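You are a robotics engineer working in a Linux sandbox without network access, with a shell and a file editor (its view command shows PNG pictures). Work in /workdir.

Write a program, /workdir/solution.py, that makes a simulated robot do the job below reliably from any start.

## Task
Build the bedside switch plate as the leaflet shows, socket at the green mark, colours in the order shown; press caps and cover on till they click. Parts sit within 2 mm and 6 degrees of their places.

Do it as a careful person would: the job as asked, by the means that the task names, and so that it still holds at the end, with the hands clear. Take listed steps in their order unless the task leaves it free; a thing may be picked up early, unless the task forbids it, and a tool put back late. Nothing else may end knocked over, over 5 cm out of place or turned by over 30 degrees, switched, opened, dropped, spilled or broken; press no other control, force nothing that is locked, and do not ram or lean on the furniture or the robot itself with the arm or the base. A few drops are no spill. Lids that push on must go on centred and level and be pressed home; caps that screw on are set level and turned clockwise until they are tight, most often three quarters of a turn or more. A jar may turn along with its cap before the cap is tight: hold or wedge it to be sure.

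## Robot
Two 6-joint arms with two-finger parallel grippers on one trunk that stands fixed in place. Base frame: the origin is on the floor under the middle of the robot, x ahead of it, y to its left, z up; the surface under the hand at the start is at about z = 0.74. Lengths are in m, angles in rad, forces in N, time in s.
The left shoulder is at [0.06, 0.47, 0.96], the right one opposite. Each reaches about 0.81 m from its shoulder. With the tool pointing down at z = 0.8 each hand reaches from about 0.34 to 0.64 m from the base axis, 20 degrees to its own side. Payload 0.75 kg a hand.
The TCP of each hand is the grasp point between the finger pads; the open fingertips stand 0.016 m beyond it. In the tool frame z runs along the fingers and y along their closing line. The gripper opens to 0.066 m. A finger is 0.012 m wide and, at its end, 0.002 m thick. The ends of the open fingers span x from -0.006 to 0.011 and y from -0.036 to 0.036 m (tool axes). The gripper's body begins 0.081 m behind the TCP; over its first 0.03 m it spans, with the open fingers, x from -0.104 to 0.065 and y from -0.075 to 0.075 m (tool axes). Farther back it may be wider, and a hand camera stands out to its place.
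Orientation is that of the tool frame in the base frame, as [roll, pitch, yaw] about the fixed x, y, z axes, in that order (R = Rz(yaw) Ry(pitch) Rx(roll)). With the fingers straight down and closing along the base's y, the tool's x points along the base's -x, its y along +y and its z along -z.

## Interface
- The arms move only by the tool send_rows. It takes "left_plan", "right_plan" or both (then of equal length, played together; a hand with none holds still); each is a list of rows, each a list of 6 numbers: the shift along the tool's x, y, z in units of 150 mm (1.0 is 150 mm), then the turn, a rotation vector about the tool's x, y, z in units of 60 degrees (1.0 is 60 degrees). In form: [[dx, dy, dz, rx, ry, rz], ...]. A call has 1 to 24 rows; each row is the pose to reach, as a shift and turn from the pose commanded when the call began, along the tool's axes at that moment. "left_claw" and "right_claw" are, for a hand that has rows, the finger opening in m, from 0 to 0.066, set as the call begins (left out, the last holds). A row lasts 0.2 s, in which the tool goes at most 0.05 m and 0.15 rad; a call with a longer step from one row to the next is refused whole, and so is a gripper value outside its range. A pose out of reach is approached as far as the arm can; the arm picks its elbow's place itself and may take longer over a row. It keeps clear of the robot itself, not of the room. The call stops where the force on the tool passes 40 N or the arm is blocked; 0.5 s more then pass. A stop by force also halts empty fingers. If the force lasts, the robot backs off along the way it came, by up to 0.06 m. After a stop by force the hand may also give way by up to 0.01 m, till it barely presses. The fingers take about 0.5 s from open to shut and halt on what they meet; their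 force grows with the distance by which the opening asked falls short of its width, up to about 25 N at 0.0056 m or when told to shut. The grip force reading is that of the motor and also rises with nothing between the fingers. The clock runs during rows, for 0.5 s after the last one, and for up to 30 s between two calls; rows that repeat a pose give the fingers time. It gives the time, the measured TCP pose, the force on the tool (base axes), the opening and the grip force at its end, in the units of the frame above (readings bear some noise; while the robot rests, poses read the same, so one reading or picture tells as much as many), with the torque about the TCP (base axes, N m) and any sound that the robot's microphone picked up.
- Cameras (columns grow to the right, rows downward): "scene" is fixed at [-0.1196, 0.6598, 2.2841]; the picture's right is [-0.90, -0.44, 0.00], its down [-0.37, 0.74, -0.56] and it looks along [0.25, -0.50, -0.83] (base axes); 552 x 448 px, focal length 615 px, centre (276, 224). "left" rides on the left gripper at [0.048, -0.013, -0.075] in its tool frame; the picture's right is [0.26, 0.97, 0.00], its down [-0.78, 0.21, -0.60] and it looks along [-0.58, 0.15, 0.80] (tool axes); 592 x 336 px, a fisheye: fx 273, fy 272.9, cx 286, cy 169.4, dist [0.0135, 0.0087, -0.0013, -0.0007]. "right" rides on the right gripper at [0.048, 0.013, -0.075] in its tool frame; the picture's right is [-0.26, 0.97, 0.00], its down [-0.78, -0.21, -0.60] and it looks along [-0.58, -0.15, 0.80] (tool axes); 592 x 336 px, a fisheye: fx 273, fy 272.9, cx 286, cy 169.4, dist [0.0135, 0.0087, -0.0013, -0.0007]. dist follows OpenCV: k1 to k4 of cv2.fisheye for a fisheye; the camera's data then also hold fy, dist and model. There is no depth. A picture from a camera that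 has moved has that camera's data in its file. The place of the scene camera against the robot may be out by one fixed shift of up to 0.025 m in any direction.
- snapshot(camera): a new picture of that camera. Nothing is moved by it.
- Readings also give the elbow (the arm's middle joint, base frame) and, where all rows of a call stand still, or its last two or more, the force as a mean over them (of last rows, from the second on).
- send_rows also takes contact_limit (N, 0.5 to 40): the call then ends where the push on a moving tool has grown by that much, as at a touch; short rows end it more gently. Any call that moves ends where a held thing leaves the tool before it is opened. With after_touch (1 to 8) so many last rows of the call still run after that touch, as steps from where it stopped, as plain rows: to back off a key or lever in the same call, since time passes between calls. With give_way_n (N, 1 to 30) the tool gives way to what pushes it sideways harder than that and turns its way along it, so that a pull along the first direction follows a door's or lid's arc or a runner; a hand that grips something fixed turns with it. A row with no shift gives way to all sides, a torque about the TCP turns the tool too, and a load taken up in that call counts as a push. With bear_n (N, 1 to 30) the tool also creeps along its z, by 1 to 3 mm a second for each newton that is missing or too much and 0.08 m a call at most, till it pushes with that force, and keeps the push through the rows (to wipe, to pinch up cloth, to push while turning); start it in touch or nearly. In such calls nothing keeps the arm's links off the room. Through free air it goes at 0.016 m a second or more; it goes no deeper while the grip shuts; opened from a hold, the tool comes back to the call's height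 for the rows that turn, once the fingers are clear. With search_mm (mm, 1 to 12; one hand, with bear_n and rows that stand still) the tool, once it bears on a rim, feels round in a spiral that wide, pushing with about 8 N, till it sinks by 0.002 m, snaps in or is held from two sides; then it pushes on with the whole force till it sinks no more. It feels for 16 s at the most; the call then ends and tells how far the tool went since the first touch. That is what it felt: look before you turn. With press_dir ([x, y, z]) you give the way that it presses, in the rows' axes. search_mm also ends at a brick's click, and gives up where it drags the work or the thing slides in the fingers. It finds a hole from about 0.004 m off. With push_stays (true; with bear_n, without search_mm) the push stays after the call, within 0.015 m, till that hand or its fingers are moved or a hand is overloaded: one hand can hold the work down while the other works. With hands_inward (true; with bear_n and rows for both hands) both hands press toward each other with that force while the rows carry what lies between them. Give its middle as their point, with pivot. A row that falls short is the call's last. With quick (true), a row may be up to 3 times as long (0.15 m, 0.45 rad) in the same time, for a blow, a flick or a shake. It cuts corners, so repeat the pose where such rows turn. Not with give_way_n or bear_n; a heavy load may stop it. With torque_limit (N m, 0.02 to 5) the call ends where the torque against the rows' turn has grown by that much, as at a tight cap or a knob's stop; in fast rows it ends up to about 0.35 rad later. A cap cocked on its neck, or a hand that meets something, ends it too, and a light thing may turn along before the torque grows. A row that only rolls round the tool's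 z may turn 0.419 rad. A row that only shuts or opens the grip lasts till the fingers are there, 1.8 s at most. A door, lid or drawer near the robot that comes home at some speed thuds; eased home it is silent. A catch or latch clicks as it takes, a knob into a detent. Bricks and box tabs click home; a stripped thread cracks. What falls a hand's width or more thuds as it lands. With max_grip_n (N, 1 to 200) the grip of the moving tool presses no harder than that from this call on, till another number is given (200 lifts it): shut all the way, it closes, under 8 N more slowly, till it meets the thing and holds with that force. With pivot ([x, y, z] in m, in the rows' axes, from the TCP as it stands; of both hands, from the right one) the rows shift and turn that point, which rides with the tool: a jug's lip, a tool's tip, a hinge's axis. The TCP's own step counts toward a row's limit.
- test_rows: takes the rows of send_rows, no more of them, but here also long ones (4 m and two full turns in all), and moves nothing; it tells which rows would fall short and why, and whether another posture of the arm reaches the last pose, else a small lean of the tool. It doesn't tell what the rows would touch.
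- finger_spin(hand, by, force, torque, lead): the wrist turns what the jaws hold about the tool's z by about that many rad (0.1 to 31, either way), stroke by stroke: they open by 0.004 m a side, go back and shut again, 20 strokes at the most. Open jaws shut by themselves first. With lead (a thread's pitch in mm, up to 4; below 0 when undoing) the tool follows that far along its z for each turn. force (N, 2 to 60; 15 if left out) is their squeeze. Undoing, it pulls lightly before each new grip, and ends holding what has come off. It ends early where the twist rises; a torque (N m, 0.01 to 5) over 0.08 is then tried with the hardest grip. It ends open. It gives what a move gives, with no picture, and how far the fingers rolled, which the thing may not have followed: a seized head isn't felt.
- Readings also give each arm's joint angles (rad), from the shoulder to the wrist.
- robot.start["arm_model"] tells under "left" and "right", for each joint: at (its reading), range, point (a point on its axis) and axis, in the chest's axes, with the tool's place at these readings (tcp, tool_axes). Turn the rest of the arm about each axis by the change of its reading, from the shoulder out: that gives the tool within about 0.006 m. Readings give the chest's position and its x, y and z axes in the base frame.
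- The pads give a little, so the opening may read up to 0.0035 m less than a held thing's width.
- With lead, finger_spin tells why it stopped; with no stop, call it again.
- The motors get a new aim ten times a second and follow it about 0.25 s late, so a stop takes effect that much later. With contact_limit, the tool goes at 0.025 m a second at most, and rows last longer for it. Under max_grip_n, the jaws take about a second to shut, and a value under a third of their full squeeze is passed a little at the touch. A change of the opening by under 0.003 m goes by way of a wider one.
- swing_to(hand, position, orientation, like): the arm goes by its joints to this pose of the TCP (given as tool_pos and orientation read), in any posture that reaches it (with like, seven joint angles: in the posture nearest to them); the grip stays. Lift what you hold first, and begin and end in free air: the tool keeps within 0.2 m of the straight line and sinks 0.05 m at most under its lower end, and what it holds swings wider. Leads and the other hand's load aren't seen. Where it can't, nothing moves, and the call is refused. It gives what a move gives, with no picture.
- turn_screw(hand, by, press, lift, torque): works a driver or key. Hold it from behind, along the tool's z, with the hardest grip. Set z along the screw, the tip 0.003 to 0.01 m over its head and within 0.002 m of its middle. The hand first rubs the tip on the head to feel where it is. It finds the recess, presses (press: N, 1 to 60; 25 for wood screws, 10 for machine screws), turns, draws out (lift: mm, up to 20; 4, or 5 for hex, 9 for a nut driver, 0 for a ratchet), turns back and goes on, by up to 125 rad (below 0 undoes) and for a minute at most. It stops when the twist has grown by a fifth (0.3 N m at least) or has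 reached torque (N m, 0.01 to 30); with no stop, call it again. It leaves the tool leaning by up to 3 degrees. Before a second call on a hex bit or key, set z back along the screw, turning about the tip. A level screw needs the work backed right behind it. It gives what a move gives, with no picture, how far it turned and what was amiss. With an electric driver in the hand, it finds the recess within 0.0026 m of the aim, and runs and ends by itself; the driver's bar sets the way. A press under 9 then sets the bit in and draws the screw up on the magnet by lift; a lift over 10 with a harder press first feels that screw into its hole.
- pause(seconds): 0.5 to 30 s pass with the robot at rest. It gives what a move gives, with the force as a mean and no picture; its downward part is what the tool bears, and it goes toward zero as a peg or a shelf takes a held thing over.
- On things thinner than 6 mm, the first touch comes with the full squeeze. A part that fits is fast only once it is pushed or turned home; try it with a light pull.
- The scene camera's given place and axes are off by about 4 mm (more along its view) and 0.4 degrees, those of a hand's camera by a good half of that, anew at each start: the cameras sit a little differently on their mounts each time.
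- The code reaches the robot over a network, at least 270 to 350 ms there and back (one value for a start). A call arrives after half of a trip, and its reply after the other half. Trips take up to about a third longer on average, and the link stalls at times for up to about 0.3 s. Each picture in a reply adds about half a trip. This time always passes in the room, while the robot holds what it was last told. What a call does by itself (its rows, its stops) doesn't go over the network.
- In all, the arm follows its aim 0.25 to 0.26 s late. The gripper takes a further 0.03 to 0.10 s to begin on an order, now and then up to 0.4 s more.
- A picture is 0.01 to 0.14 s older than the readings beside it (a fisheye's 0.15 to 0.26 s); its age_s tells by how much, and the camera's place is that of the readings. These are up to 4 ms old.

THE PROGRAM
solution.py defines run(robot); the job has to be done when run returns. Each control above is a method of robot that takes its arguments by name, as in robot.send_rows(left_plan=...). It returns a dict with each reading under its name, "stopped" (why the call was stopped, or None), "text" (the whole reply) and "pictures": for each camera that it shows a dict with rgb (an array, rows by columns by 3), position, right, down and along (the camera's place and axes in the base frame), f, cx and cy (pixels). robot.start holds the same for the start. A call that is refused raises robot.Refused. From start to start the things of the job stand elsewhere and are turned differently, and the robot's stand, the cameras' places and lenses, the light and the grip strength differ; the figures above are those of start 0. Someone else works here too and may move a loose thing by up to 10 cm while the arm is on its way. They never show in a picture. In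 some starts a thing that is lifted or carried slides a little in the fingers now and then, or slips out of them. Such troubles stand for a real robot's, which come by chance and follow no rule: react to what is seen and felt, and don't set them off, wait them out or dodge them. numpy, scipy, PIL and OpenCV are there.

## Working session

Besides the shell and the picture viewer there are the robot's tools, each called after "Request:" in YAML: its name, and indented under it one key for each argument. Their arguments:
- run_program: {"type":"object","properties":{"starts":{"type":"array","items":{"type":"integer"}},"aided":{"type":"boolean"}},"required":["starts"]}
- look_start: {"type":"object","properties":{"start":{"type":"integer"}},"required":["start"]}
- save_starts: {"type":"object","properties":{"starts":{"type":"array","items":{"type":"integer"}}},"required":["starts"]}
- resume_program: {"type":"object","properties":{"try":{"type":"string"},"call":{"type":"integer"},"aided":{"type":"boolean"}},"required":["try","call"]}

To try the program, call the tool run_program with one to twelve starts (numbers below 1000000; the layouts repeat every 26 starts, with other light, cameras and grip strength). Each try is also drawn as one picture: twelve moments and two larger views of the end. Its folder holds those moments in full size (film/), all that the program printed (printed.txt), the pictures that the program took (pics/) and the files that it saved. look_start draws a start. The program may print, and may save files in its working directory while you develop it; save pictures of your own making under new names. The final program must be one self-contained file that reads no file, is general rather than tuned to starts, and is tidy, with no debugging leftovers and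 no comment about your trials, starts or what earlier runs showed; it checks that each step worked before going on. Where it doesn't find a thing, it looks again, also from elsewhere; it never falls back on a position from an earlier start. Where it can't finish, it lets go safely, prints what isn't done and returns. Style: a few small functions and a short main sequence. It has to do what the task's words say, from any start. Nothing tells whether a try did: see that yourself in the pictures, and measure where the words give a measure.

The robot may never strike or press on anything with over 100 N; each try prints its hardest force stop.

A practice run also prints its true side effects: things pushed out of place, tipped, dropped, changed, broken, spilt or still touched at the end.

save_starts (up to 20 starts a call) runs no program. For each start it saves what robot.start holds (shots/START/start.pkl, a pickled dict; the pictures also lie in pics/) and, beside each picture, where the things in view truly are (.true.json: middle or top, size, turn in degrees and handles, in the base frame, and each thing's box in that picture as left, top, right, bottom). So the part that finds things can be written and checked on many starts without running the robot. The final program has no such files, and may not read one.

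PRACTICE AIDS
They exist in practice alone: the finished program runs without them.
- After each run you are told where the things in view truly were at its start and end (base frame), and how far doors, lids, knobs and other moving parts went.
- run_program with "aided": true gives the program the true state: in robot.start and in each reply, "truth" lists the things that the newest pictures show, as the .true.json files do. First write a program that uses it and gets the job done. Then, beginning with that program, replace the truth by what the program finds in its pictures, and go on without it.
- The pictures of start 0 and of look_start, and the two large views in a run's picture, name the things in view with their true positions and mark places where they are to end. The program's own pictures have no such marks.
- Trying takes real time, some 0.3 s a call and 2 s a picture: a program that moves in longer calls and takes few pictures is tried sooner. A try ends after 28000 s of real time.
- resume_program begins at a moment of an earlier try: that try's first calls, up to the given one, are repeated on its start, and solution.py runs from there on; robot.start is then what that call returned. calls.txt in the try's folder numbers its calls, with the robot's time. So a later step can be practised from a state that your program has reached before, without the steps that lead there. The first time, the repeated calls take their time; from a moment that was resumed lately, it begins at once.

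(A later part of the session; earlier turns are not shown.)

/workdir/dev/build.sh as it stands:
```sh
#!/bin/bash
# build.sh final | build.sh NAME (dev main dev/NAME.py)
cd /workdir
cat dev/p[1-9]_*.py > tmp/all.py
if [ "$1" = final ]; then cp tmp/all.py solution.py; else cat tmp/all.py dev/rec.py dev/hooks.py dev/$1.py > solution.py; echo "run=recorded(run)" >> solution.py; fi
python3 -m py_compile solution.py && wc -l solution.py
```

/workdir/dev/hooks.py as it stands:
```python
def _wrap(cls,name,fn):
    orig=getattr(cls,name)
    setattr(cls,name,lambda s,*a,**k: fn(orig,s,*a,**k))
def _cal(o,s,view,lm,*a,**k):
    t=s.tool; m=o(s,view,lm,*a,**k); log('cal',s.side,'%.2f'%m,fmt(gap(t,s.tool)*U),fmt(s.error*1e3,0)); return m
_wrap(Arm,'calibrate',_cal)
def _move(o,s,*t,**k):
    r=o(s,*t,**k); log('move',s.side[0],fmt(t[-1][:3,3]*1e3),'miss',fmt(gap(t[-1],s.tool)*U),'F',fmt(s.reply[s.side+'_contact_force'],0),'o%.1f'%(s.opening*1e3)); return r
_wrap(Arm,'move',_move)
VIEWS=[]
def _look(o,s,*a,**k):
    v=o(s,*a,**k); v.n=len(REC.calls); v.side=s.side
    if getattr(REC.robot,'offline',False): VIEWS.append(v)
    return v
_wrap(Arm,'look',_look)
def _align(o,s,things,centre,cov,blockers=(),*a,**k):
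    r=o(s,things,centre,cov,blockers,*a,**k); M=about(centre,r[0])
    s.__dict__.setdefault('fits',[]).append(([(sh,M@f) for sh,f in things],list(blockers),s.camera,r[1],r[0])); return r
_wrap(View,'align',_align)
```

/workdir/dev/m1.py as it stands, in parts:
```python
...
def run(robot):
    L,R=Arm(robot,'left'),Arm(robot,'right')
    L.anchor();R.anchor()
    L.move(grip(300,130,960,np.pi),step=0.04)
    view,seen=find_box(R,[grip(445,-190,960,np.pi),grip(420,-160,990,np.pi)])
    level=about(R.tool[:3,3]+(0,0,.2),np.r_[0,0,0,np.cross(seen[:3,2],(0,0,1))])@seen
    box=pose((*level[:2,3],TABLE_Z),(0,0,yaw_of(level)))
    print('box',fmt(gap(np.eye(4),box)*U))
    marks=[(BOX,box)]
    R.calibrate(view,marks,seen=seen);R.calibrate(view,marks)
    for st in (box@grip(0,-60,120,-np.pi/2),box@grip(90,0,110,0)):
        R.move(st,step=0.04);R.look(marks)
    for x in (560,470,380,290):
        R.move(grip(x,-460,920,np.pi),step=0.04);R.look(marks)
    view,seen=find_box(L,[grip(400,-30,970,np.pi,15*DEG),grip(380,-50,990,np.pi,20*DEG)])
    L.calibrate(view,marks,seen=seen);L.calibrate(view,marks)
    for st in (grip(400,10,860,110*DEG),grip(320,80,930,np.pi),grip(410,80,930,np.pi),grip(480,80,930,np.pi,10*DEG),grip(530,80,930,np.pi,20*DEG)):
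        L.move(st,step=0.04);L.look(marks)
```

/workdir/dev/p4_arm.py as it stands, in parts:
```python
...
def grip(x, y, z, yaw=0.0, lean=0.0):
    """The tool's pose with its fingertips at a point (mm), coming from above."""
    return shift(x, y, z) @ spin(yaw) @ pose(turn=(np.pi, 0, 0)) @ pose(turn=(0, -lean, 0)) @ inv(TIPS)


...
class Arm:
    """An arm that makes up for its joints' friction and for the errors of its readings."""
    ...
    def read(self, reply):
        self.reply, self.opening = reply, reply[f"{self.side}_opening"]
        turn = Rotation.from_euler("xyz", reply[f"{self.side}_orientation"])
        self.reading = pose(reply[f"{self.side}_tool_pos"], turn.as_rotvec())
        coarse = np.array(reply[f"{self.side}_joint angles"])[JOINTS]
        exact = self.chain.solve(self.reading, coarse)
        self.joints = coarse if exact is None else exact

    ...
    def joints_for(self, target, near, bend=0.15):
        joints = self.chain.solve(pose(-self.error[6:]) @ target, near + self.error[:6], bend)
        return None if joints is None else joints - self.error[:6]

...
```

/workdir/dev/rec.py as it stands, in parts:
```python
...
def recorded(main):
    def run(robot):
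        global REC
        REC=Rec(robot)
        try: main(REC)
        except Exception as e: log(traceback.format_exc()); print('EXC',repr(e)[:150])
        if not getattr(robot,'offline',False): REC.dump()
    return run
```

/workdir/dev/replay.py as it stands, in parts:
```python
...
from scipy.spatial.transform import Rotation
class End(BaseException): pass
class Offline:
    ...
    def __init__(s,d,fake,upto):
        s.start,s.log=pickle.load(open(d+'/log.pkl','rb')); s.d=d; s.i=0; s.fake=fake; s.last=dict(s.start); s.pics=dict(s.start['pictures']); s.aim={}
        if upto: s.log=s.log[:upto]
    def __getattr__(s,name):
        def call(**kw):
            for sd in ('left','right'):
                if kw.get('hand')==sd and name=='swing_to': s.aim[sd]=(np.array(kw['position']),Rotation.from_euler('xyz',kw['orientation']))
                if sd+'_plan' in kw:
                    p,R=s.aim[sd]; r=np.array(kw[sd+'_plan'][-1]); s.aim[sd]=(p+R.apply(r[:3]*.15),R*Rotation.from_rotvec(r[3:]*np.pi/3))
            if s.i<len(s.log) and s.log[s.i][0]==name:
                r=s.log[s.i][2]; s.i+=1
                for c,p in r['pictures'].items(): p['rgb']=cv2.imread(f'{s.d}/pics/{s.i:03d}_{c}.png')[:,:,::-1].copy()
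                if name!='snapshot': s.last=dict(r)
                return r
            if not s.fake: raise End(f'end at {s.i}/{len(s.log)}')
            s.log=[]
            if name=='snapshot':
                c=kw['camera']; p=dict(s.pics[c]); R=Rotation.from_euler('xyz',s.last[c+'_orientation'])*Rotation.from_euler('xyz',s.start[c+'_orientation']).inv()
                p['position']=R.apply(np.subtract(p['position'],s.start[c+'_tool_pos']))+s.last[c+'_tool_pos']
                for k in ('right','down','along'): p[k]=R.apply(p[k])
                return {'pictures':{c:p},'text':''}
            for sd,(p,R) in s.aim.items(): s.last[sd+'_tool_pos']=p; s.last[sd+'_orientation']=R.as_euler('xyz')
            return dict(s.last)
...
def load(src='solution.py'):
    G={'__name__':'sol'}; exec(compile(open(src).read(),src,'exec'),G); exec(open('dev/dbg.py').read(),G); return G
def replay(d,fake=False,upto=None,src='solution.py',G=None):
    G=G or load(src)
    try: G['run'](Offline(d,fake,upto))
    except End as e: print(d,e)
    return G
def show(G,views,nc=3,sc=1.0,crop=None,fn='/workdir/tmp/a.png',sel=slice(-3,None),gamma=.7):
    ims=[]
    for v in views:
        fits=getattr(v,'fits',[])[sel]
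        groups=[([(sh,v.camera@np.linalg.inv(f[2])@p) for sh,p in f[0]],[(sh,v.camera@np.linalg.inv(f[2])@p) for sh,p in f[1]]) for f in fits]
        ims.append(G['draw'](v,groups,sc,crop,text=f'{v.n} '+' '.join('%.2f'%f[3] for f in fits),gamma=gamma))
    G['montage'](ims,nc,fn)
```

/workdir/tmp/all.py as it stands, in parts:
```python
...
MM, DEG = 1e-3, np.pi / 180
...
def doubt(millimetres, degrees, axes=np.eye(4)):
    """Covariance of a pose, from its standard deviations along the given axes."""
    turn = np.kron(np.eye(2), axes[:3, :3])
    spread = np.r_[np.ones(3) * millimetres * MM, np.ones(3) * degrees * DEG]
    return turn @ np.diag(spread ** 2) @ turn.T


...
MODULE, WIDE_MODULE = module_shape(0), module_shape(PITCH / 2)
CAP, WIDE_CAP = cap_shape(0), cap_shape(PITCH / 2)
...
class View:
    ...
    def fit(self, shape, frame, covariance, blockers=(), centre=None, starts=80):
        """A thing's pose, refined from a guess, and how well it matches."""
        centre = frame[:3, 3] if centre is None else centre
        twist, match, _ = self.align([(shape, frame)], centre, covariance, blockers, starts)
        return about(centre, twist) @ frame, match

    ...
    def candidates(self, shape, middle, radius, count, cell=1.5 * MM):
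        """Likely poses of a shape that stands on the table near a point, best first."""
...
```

View /workdir/tmp/a.png

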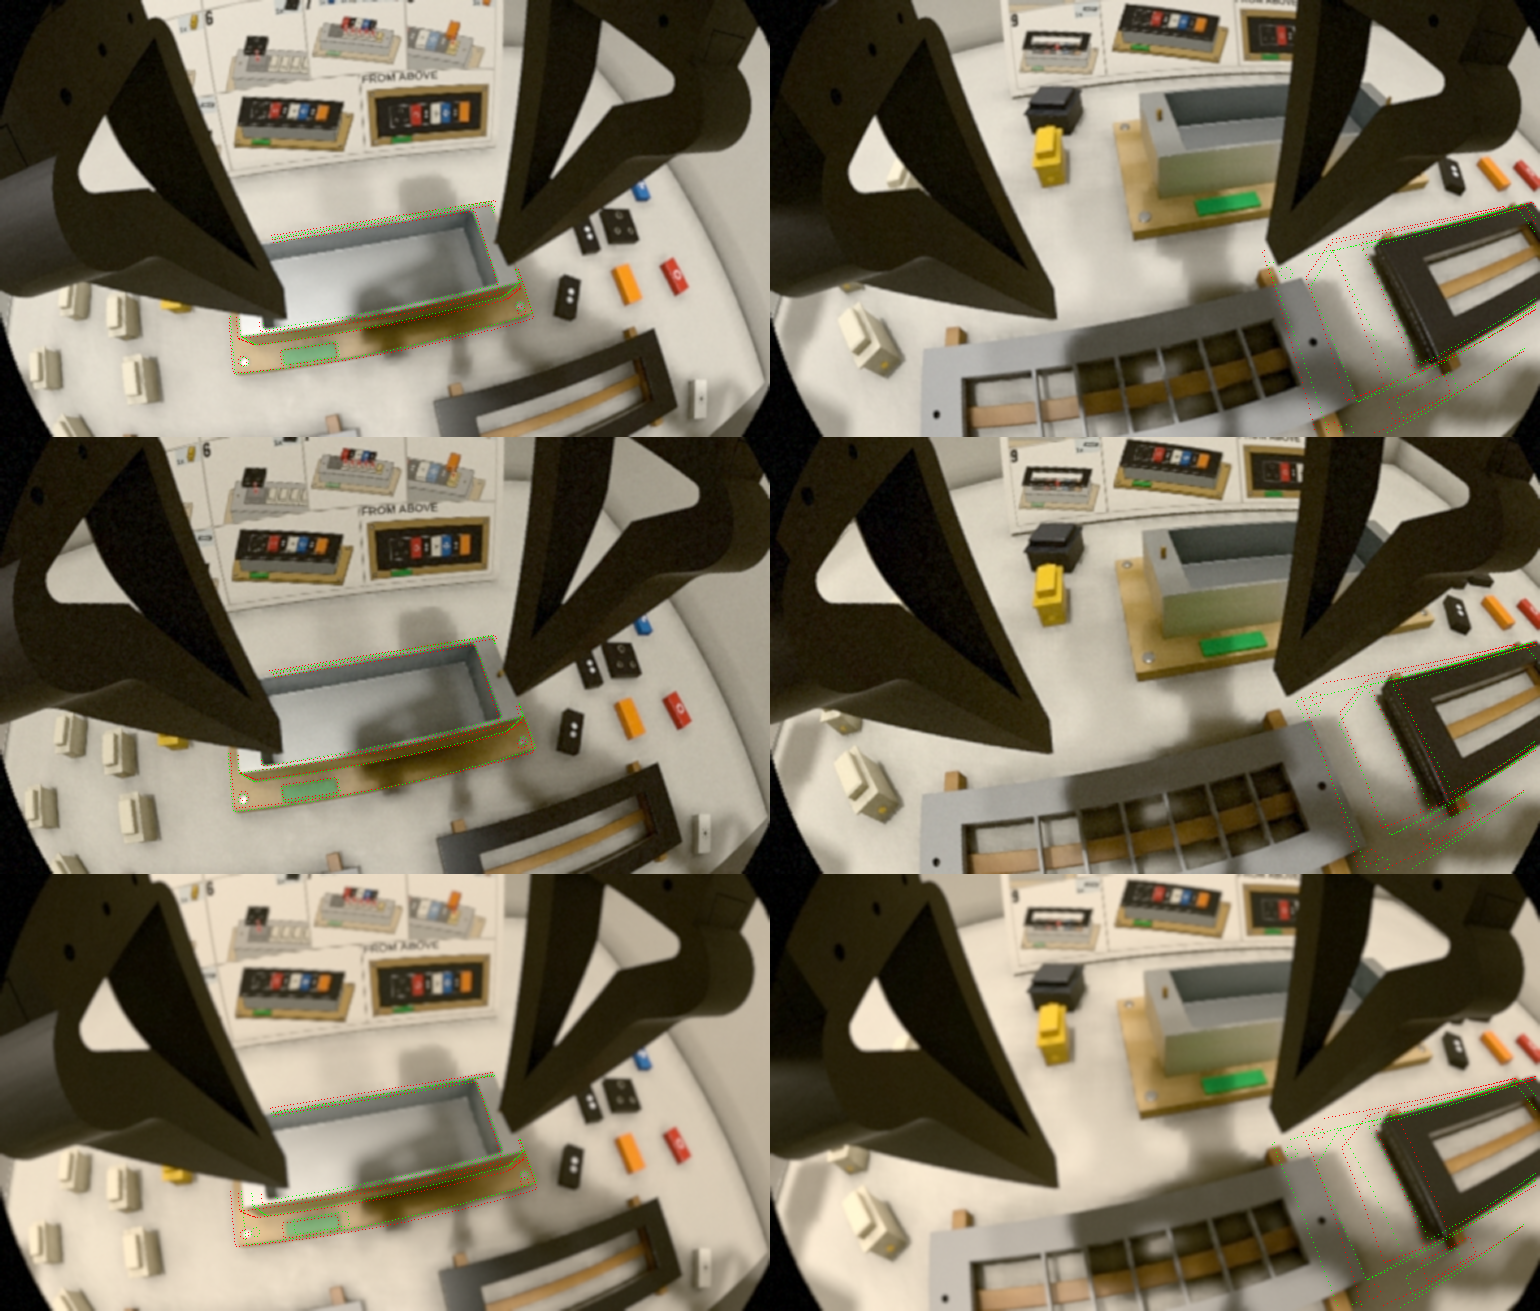

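```bash
cd /workdir && sed -i "s/if not getattr(robot,'offline',False)/if type(robot).__name__!='Offline'/" dev/rec.py && sed -i "s/if getattr(REC.robot,'offline',False)/if type(REC.robot).__name__=='Offline'/" dev/hooks.py && python3 - <<'E'
s=open('dev/m1.py').read()
s=s.replace("[grip(400,-30,970,np.pi,15*DEG),grip(380,-50,990,np.pi,20*DEG)]","[grip(395,-40,950,150*DEG,20*DEG),grip(385,-60,970,150*DEG,30*DEG)]")
s=s.replace("grip(400,10,860,110*DEG)","grip(400,30,860,110*DEG)")
open('dev/m1.py','w').write(s)
E
dev/build.sh m1; cat > tmp/t4.py <<'E'
import sys;sys.path.insert(0,'dev')
from replay import *
G=load();globals().update(G)
class R: start=pickle.load(open('shots/0/start.pkl','rb'))
L=Arm(R,'left')
for st in [grip(395,-40,950,150*DEG,20*DEG),grip(385,-60,970,150*DEG,30*DEG),grip(400,30,860,110*DEG),grip(320,80,930,np.pi),grip(410,80,930,np.pi),grip(480,80,930,np.pi,10*DEG),grip(530,80,930,np.pi,20*DEG)]:
    print(L.joints_for(st,L.joints))
E
python3 tmp/t4.py
```

```text
592 solution.py
[ 1.05  0.75  0.77 -0.18  1.32  0.54]
[ 1.12  0.66  0.91 -0.31  1.14  0.66]
[ 0.91  0.83  0.88 -0.    1.43 -0.31]
[0.98 0.42 1.36 0.   1.36 0.98]
[0.84 0.64 1.   0.   1.51 0.83]
[ 0.79  0.75  0.8  -0.12  1.47  0.8 ]
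[ 0.77  0.81  0.73 -0.25  1.36  0.8 ]
```

Request:
run_program:
  starts: [10,11,12,14,16]
  aided: true

```text
start 10: the program ran to its end; ended at 47 s after 29 calls; force stops 0; side effects: none; picture: runs/009_start10/film.png
truly, at the start (base frame, m): grid frame middle [0.306, -0.079, 0.754], turned -80.0 degrees; wide socket module middle [0.524, 0.079, 0.757], turned -96.0 degrees; pilot lamp module middle [0.456, 0.057, 0.757], turned -101.0 degrees; switch module middle [0.443, 0.008, 0.757], turned -78.0 degrees; switch module middle [0.37, 0.075, 0.757], turned -111.0 degrees; switch module middle [0.303, 0.071, 0.757], turned -94.0 degrees; switch module middle [0.419, 0.193, 0.757], turned -92.0 degrees; switch module middle [0.61, 0.043, 0.757], turned -120.0 degrees; socket face middle [0.5, -0.458, 0.746], turned -98.0 degrees; orange lens middle [0.427, -0.433, 0.746], turned -83.0 degrees; red rocker middle [0.413, -0.496, 0.746], turned -119.0 degrees; black rocker middle [0.504, -0.368, 0.746], turned -98.0 degrees; white rocker middle [0.323, -0.505, 0.746], turned -90.0 degrees; blue rocker middle [0.597, -0.567, 0.746], turned -84.0 degrees; black rocker middle [0.406, -0.39, 0.746], turned -89.0 degrees; cover plate middle [0.302, -0.339, 0.757], turned -87.0 degrees
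truly, at the end (base frame, m): grid frame middle [0.306, -0.079, 0.754], turned -80.0 degrees; wide socket module middle [0.524, 0.079, 0.757], turned -96.0 degrees; pilot lamp module middle [0.456, 0.057, 0.757], turned -101.0 degrees; switch module middle [0.443, 0.008, 0.757], turned -78.0 degrees; switch module middle [0.37, 0.075, 0.757], turned -111.0 degrees; switch module middle [0.303, 0.071, 0.757], turned -94.0 degrees; switch module middle [0.419, 0.193, 0.757], turned -92.0 degrees; switch module middle [0.61, 0.043, 0.757], turned -120.0 degrees; socket face middle [0.5, -0.458, 0.746], turned -98.0 degrees; orange lens middle [0.427, -0.433, 0.746], turned -83.0 degrees; red rocker middle [0.413, -0.496, 0.746], turned -119.0 degrees; black rocker middle [0.504, -0.368, 0.746], turned -98.0 degrees; white rocker middle [0.323, -0.505, 0.746], turned -90.0 degrees; blue rocker middle [0.597, -0.567, 0.746], turned -84.0 degrees; black rocker middle [0.406, -0.39, 0.746], turned -89.0 degrees; cover plate middle [0.302, -0.339, 0.757], turned -87.0 degrees
box [488.7 -187.6 740.0 -0.0 -0.0 -92.1]

start 11: the program ran to its end; ended at 50 s after 29 calls; force stops 0; side effects: none; picture: runs/009_start11/film.png
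truly, at the start (base frame, m): grid frame middle [0.313, -0.082, 0.754], turned -81.0 degrees; wide socket module middle [0.579, 0.041, 0.757], turned -84.0 degrees; pilot lamp module middle [0.501, -0.018, 0.757], turned -83.0 degrees; switch module middle [0.43, -0.005, 0.757], turned -88.0 degrees; switch module middle [0.485, 0.065, 0.757], turned -75.0 degrees; switch module middle [0.444, 0.156, 0.757], turned -72.0 degrees; switch module middle [0.366, 0.14, 0.757], turned -114.0 degrees; switch module middle [0.641, 0.119, 0.757], turned -57.0 degrees; socket face middle [0.58, -0.495, 0.746], turned -110.0 degrees; orange lens middle [0.486, -0.449, 0.746], turned -53.0 degrees; red rocker middle [0.402, -0.532, 0.746], turned -86.0 degrees; black rocker middle [0.529, -0.388, 0.746], turned -61.0 degrees; white rocker middle [0.262, -0.512, 0.746], turned -86.0 degrees; blue rocker middle [0.492, -0.537, 0.746], turned -103.0 degrees; black rocker middle [0.417, -0.398, 0.746], turned -122.0 degrees; cover plate middle [0.322, -0.353, 0.757], turned -90.0 degrees
truly, at the end (base frame, m): grid frame middle [0.313, -0.082, 0.754], turned -81.0 degrees; wide socket module middle [0.579, 0.041, 0.757], turned -84.0 degrees; pilot lamp module middle [0.501, -0.018, 0.757], turned -83.0 degrees; switch module middle [0.43, -0.005, 0.757], turned -88.0 degrees; switch module middle [0.485, 0.065, 0.757], turned -75.0 degrees; switch module middle [0.444, 0.156, 0.757], turned -72.0 degrees; switch module middle [0.641, 0.119, 0.757], turned -57.0 degrees; socket face middle [0.58, -0.495, 0.746], turned -110.0 degrees; orange lens middle [0.486, -0.449, 0.746], turned -53.0 degrees; red rocker middle [0.402, -0.532, 0.746], turned -86.0 degrees; black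 rocker middle [0.529, -0.388, 0.746], turned -61.0 degrees; white rocker middle [0.262, -0.512, 0.746], turned -86.0 degrees; blue rocker middle [0.492, -0.537, 0.746], turned -103.0 degrees; black rocker middle [0.417, -0.398, 0.746], turned -122.0 degrees; cover plate middle [0.322, -0.353, 0.757], turned -90.0 degrees; frame rest middle [0.322, -0.353, 0.746], turned -90.0 degrees
truly, parts that move: blue dispenser pump head slides from 0 (shut) to 11 (open) mm: -0 at the start, -0 to -0 on the way, -0 at the end
box [480.6 -188.5 740.0 -0.0 -0.0 -91.9]

start 12: the program ran to its end; ended at 50 s after 31 calls; force stops 0; side effects: none; picture: runs/009_start12/film.png
truly, at the start (base frame, m): grid frame middle [0.357, -0.061, 0.754], turned -78.0 degrees; wide socket module middle [0.552, 0.085, 0.757], turned -76.0 degrees; pilot lamp module middle [0.573, -0.004, 0.757], turned -105.0 degrees; switch module middle [0.474, 0.016, 0.757], turned -99.0 degrees; switch module middle [0.475, 0.077, 0.757], turned -106.0 degrees; switch module middle [0.49, 0.176, 0.757], turned -107.0 degrees; switch module middle [0.317, 0.135, 0.757], turned -62.0 degrees; switch module middle [0.556, 0.164, 0.757], turned -109.0 degrees; socket face middle [0.658, -0.367, 0.746], turned -102.0 degrees; orange lens middle [0.524, -0.464, 0.746], turned -87.0 degrees; red rocker middle [0.434, -0.54, 0.746], turned -98.0 degrees; black rocker middle [0.549, -0.423, 0.746], turned -87.0 degrees; white rocker middle [0.313, -0.494, 0.746], turned -57.0 degrees; blue rocker middle [0.621, -0.469, 0.746], turned -107.0 degrees; black rocker middle [0.477, -0.392, 0.746], turned -112.0 degrees; cover plate middle [0.368, -0.322, 0.757], turned -92.0 degrees
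truly, at the end (base frame, m): grid frame middle [0.357, -0.061, 0.754], turned -78.0 degrees; wide socket module middle [0.552, 0.085, 0.757], turned -76.0 degrees; pilot lamp module middle [0.573, -0.004, 0.757], turned -105.0 degrees; switch module middle [0.474, 0.016, 0.757], turned -99.0 degrees; switch module middle [0.475, 0.077, 0.757], turned -106.0 degrees; switch module middle [0.49, 0.176, 0.757], turned -107.0 degrees; switch module middle [0.317, 0.135, 0.757], turned -62.0 degrees; switch module middle [0.556, 0.164, 0.757], turned -109.0 degrees; socket face middle [0.658, -0.367, 0.746], turned -102.0 degrees; orange lens middle [0.524, -0.464, 0.746], turned -87.0 degrees; red rocker middle [0.434, -0.54, 0.746], turned -98.0 degrees; black rocker middle [0.549, -0.423, 0.746], turned -87.0 degrees; white rocker middle [0.313, -0.494, 0.746], turned -57.0 degrees; blue rocker middle [0.621, -0.469, 0.746], turned -107.0 degrees; black rocker middle [0.477, -0.392, 0.746], turned -112.0 degrees; cover plate middle [0.368, -0.322, 0.757], turned -92.0 degrees
box [525.3 -180.2 740.0 0.0 0.0 -89.9]

start 14: the program ran to its end; ended at 53 s after 31 calls; force stops 0; side effects: none; picture: runs/009_start14/film.png
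truly, at the start (base frame, m): grid frame middle [0.308, -0.034, 0.754], turned -101.0 degrees; wide socket module middle [0.627, 0.075, 0.757], turned -91.0 degrees; pilot lamp module middle [0.596, -0.016, 0.757], turned -76.0 degrees; switch module middle [0.514, 0.061, 0.757], turned -95.0 degrees; switch module middle [0.434, -0.008, 0.757], turned -99.0 degrees; switch module middle [0.413, 0.117, 0.757], turned -70.0 degrees; switch module middle [0.324, 0.151, 0.757], turned -125.0 degrees; switch module middle [0.415, 0.179, 0.757], turned -48.0 degrees; socket face middle [0.517, -0.477, 0.746], turned -89.0 degrees; orange lens middle [0.412, -0.432, 0.746], turned -85.0 degrees; red rocker middle [0.432, -0.514, 0.746], turned -78.0 degrees; black rocker middle [0.492, -0.364, 0.746], turned -79.0 degrees; white rocker middle [0.299, -0.477, 0.746], turned -116.0 degrees; blue rocker middle [0.602, -0.556, 0.746], turned -75.0 degrees; black rocker middle [0.418, -0.369, 0.746], turned -78.0 degrees; cover plate middle [0.304, -0.314, 0.757], turned -94.0 degrees
truly, at the end (base frame, m): grid frame middle [0.308, -0.034, 0.754], turned -101.0 degrees; wide socket module middle [0.627, 0.075, 0.757], turned -91.0 degrees; pilot lamp module middle [0.596, -0.016, 0.757], turned -76.0 degrees; switch module middle [0.514, 0.061, 0.757], turned -95.0 degrees; switch module middle [0.434, -0.008, 0.757], turned -99.0 degrees; switch module middle [0.413, 0.117, 0.757], turned -70.0 degrees; switch module middle [0.324, 0.151, 0.757], turned -125.0 degrees; switch module middle [0.415, 0.179, 0.757], turned -48.0 degrees; socket face middle [0.517, -0.477, 0.746], turned -89.0 degrees; orange lens middle [0.412, -0.432, 0.746], turned -85.0 degrees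; red rocker middle [0.432, -0.514, 0.746], turned -78.0 degrees; black rocker middle [0.492, -0.364, 0.746], turned -79.0 degrees; white rocker middle [0.299, -0.477, 0.746], turned -116.0 degrees; blue rocker middle [0.602, -0.556, 0.746], turned -75.0 degrees; black rocker middle [0.418, -0.369, 0.746], turned -78.0 degrees; cover plate middle [0.304, -0.314, 0.757], turned -94.0 degrees
box [493.6 -206.2 740.0 -0.0 -0.0 -91.3]

start 16: the program ran to its end; ended at 49 s after 29 calls; force stops 0; side effects: none; picture: runs/009_start16/film.png
truly, at the start (base frame, m): grid frame middle [0.316, -0.081, 0.754], turned -87.0 degrees; wide socket module middle [0.53, 0.074, 0.757], turned -105.0 degrees; pilot lamp module middle [0.54, -0.013, 0.757], turned -102.0 degrees; switch module middle [0.446, -0.021, 0.757], turned -99.0 degrees; switch module middle [0.431, 0.023, 0.757], turned -82.0 degrees; switch module middle [0.416, 0.169, 0.757], turned -75.0 degrees; switch module middle [0.3, 0.139, 0.757], turned -66.0 degrees; switch module middle [0.503, 0.158, 0.757], turned -69.0 degrees; socket face middle [0.499, -0.448, 0.746], turned -80.0 degrees; orange lens middle [0.435, -0.436, 0.746], turned -77.0 degrees; red rocker middle [0.416, -0.49, 0.746], turned -63.0 degrees; black rocker middle [0.498, -0.368, 0.746], turned -87.0 degrees; white rocker middle [0.331, -0.504, 0.746], turned -79.0 degrees; blue rocker middle [0.497, -0.589, 0.746], turned -92.0 degrees; black rocker middle [0.417, -0.386, 0.746], turned -74.0 degrees; cover plate middle [0.313, -0.335, 0.757], turned -89.0 degrees
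truly, at the end (base frame, m): grid frame middle [0.316, -0.081, 0.754], turned -87.0 degrees; wide socket module middle [0.53, 0.074, 0.757], turned -105.0 degrees; pilot lamp module middle [0.54, -0.013, 0.757], turned -102.0 degrees; switch module middle [0.446, -0.021, 0.757], turned -99.0 degrees; switch module middle [0.431, 0.023, 0.757], turned -82.0 degrees; switch module middle [0.416, 0.169, 0.757], turned -75.0 degrees; switch module middle [0.3, 0.139, 0.757], turned -66.0 degrees; switch module middle [0.503, 0.158, 0.757], turned -69.0 degrees; socket face middle [0.499, -0.448, 0.746], turned -80.0 degrees; orange lens middle [0.435, -0.436, 0.746], turned -77.0 degrees; red rocker middle [0.416, -0.49, 0.746], turned -63.0 degrees; black rocker middle [0.498, -0.368, 0.746], turned -87.0 degrees; white rocker middle [0.331, -0.504, 0.746], turned -79.0 degrees; blue rocker middle [0.497, -0.589, 0.746], turned -92.0 degrees; black rocker middle [0.417, -0.386, 0.746], turned -74.0 degrees; cover plate middle [0.313, -0.335, 0.757], turned -89.0 degrees
truly, parts that move: blue dispenser pump head slides from 0 (shut) to 11 (open) mm: -0 at the start, -0 to -0 on the way, -0 at the end
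box [488.4 -182.3 740.0 0.0 0.0 -89.2]
```

```bash
cd /workdir; cat runs/009_start10/dev.txt | cut -c1-150; for s in 11 12 14 16; do for a in right left; do grep "cal $a" runs/009_start$s/dev.txt | awk '{printf "%s ",$4} END {print $0}' | cut -c1-150; done; done
```

```text
   3 move l [302.7 130.0 976.6] miss [1.0 1.0 0.7 0.2 -0.0 -0.3] F [10 -14 2] o66.1
   4 move r [447.7 -190.0 976.6] miss [-0.0 -1.2 -1.2 0.0 0.4 -0.0] F [-14 -10 -3] o66.1
   5 box 0.7485228319865453 [ 82.56394 139.76195  98.87858] [488.2 -196.3 738.0 -0.9 -0.9 -92.1]
   5 cal right 1.00 [0.2 4.0 2.1 1.1 -0.1 -0.0] [1 -2 -2 16 -8 -1 1 -0 0]
   5 cal right 0.75 [-0.1 -0.3 -0.0 0.1 -0.0 0.1] [1 -2 -2 16 -9 -2 0 -0 0]
   6 move r [431.4 -185.5 876.6] miss [-0.5 1.1 -1.3 -0.0 -0.2 0.1] F [4 2 6] o66.1
   7 cal right 0.77 [1.2 0.8 -0.6 -0.1 0.7 -0.1] [-3 1 -3 22 -1 -6 3 2 1]
   8 move r [485.4 -274.9 866.6] miss [1.3 -0.7 -1.2 -0.1 0.1 -0.1] F [-15 -7 1] o66.1
   9 cal right 0.76 [-3.6 -4.7 -0.8 -0.1 -0.5 -0.0] [-32 8 -11 17 -7 -33 -10 9 1]
  10 move r [562.7 -460.0 936.6] miss [-1.7 0.8 -0.3 -0.0 0.3 -0.1] F [-21 0 -4] o66.1
  11 cal right 0.83 [-1.6 -0.3 0.1 0.0 0.1 -0.1] [-38 7 -13 17 -3 -37 -11 12 0]
  12 move r [472.7 -460.0 936.6] miss [0.2 -1.2 -0.1 0.2 0.1 0.0] F [17 1 -0] o66.1
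  13 cal right 0.80 [-1.9 0.6 0.0 -0.0 -0.2 0.1] [-42 0 -7 17 -6 -43 -12 14 -1]
  14 move r [382.7 -460.0 936.6] miss [0.3 0.8 1.6 0.1 -0.6 0.1] F [14 2 1] o66.1
  15 cal right 0.86 [-0.7 -0.6 1.2 0.1 0.3 -0.0] [-44 7 -11 19 -4 -45 -13 14 2]
  16 move r [292.7 -460.0 936.6] miss [0.4 -0.2 3.1 -0.2 -0.9 0.1] F [10 1 -0] o66.1
  17 cal right 0.00 [0.0 0.0 0.0 0.0 0.0 0.0] [-44 7 -11 19 -4 -45 -13 14 2]
  18 move l [392.3 -38.4 966.5] miss [-0.7 1.6 -4.5 0.5 0.3 0.4] F [-13 22 -6] o66.1
  19 box 0.6890652958186814 [16.644175 96.04116  36.39566 ] [491.8 -180.8 728.1 3.4 1.5 -91.6]
  19 cal left 1.00 [3.3 6.5 6.3 -3.1 1.2 -0.5] [-12 -8 -3 50 -28 -15 2 12 0]
  19 cal left 0.69 [-0.0 -0.0 -0.5 0.0 0.0 -0.0] [-12 -7 -3 51 -28 -15 3 13 0]
  20 move l [400.9 27.5 876.6] miss [0.7 -1.3 -1.3 0.0 -0.0 -0.1] F [-4 5 2] o66.1
  21 cal left 0.66 [3.4 1.6 -1.5 0.5 -0.3 0.0] [20 -4 -0 41 -30 19 20 23 1]
  22 move l [322.7 80.0 946.6] miss [-0.2 0.8 -4.1 0.2 0.4 0.1] F [10 -17 1] o66.1
  23 cal left 0.89 [0.1 -0.8 0.2 -0.2 0.0 -0.2] [17 -0 -6 42 -30 11 18 23 2]
  24 move l [412.7 80.0 946.6] miss [-0.0 -0.5 0.5 -0.3 -0.3 -0.2] F [-15 17 -5] o66.1
  25 cal left 0.77 [0.6 -1.1 0.3 0.1 0.2 0.1] [16 3 -7 44 -29 13 19 22 3]
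  26 move l [479.8 80.0 946.8] miss [0.1 0.1 -0.7 -0.2 0.1 -0.0] F [-17 16 -3] o66.1
  27 cal left 0.77 [-3.1 -0.5 -0.4 0.0 -0.9 0.1] [18 -3 -5 31 -36 18 14 21 -0]
  28 move l [526.9 80.0 946.5] miss [0.9 -1.3 1.6 -0.4 -0.1 -0.2] F [-11 10 1] o66.1
  29 cal left 0.00 [0.0 0.0 0.0 0.0 0.0 0.0] [18 -3 -5 31 -36 18 14 21 -0]
1.00 0.75 0.74 0.74 0.00 0.80 0.84 0.00   17 cal right 0.00 [0.0 0.0 0.0 0.0 0.0 0.0] [-43 7 -9 20 37 -46 -13 11 2]
1.00 0.70 0.64 0.83 0.74 0.68 0.00   29 cal left 0.00 [0.0 0.0 0.0 0.0 0.0 0.0] [3 2 -11 70 -9 27 8 21 3]
1.00 0.70 0.77 0.74 0.82 0.69 0.90 0.00   17 cal right 0.00 [0.0 0.0 0.0 0.0 0.0 0.0] [-21 7 -14 60 39 -26 -8 4 1]
1.00 0.75 0.76 0.91 0.82 0.78 0.00   31 cal left 0.00 [0.0 0.0 0.0 0.0 0.0 0.0] [-12 1 -2 43 21 24 -5 16 4]
1.00 0.67 0.73 0.72 0.80 0.72 0.83 0.92   19 cal right 0.92 [-0.1 0.0 -0.2 0.0 0.0 -0.0] [2 4 -3 -90 -8 7 -3 -4 2]
1.00 0.68 0.70 0.94 0.79 0.70 0.00   31 cal left 0.00 [0.0 0.0 0.0 0.0 0.0 0.0] [38 5 -5 -47 -6 24 18 -3 2]
1.00 0.74 0.78 0.76 0.84 0.79 0.86 0.89   17 cal right 0.89 [-0.1 -0.1 -0.5 -0.1 0.0 0.1] [-6 5 -12 48 -17 -15 -3 -2 1]
1.00 0.74 0.66 0.87 0.78 0.72 0.00   29 cal left 0.00 [0.0 0.0 0.0 0.0 0.0 0.0] [-38 -1 -8 55 -15 60 -16 7 2]
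```

```bash
cd /workdir; cat > tmp/t3.py <<'E'
import sys;sys.path.insert(0,'dev')
from replay import *
import time
V=[]
for s in (12,16):
    G=replay(f'runs/009_start{s}'); globals().update({k:v for k,v in G.items() if k[0]!='_'})
    for i in (3,4,6,9,11,12):
        v=VIEWS[i];v.fits=v.fits[-1:];t=time.time()
        for sh in ((CAP,WIDE_CAP) if v.side=='right' else (MODULE,WIDE_MODULE)):
            for c in v.candidates(sh,v.camera[:2,3]+(.08,0),.2,12):
                f,m=v.fit(sh,c,doubt((2,2,1),(.3,.3,5)),starts=30)
                if m<.5: v.fits.pop()
        V.append(v)
print(time.time()-t)
show(G,V,3,1.1,sel=slice(None))
E
python3 tmp/t3.py
```

```text
EXC TypeError("'NoneType' object is not subscriptable")[ WARN:0@0.188] global loadsave.cpp:275 findDecoder imread_('runs/009_start12/pics/005_right.png'): can't open/read file: check file path/integrity
Traceback (most recent call last):
  File "/workdir/tmp/t3.py", line 8, in <module>
    v=VIEWS[i];v.fits=v.fits[-1:];t=time.time()
      ~~~~~^^^
IndexError: list index out of range
```

View /workdir/tmp/a.png

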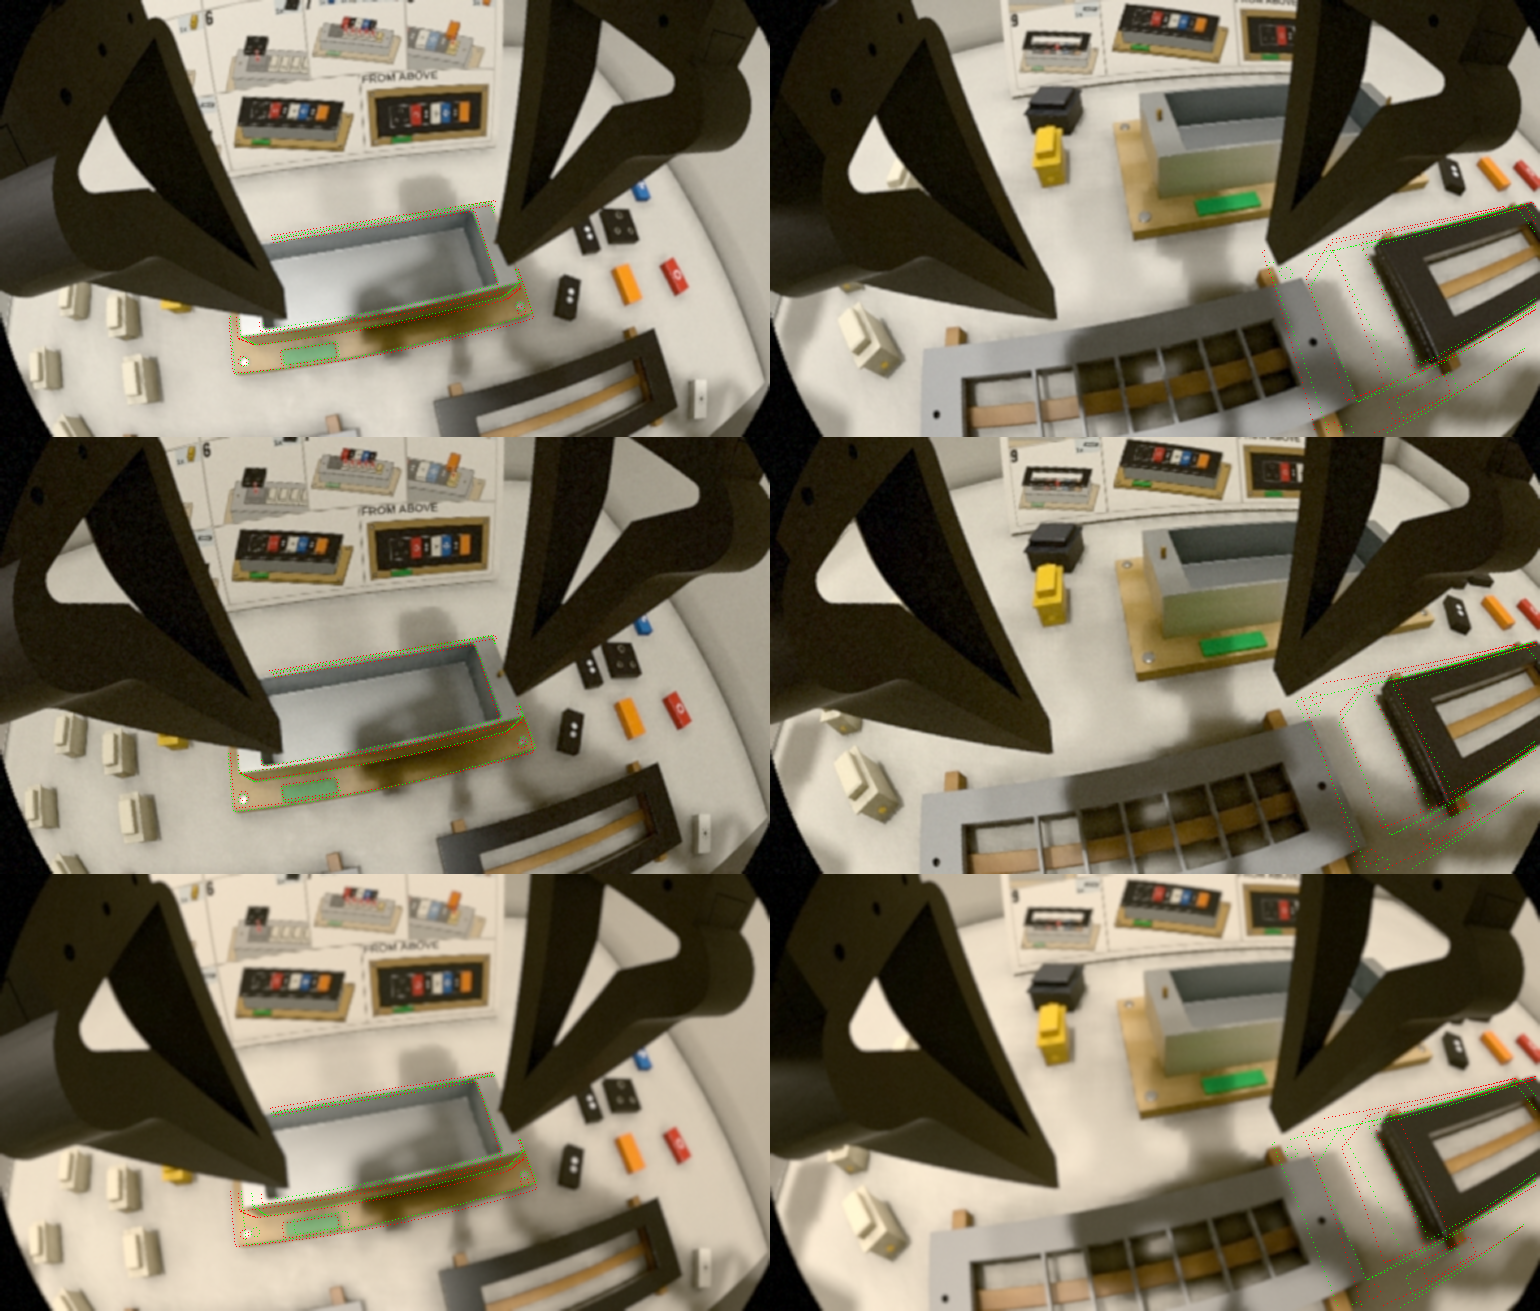

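```bash
cd /workdir; rm -f tmp/a.png; ls runs/009_start12/pics | grep png | tr '\n' ' '; grep snap runs/009_start12/calls.txt | head -3
python3 - <<'E'
s=open('dev/replay.py').read()
s=s.replace("p['rgb']=cv2.imread(f'{s.d}/pics/{s.i:03d}_{c}.png')","p['rgb']=cv2.imread(s.files.pop(0))")
s=s.replace("        if upto: s.log","        s.files=sorted((f for f in glob.glob(d+'/pics/*.png') if '/000_' not in f),key=lambda f:int(f.split('/')[-1].split('_')[0]))\n        if upto: s.log")
s=s.replace("class End(","if os.path.exists('/workdir/tmp/a.png'): os.remove('/workdir/tmp/a.png')\nclass End(")
open('dev/replay.py','w').write(s)
E
python3 tmp/t3.py
```

```text
000_left.png 000_right.png 000_scene.png 006_right.png 008_right.png 011_right.png 014_right.png 016_right.png 018_right.png 021_right.png 024_left.png 026_left.png 029_left.png 031_left.png 034_left.png 036_left.png 039_left.png 5 7.0 s snapshot
7 9.8 s snapshot
9 15.4 s snapshot
box [525.3 -180.2 740.0 0.0 0.0 -89.9]
box [488.4 -182.3 740.0 0.0 0.0 -89.2]
1.085089921951294
```

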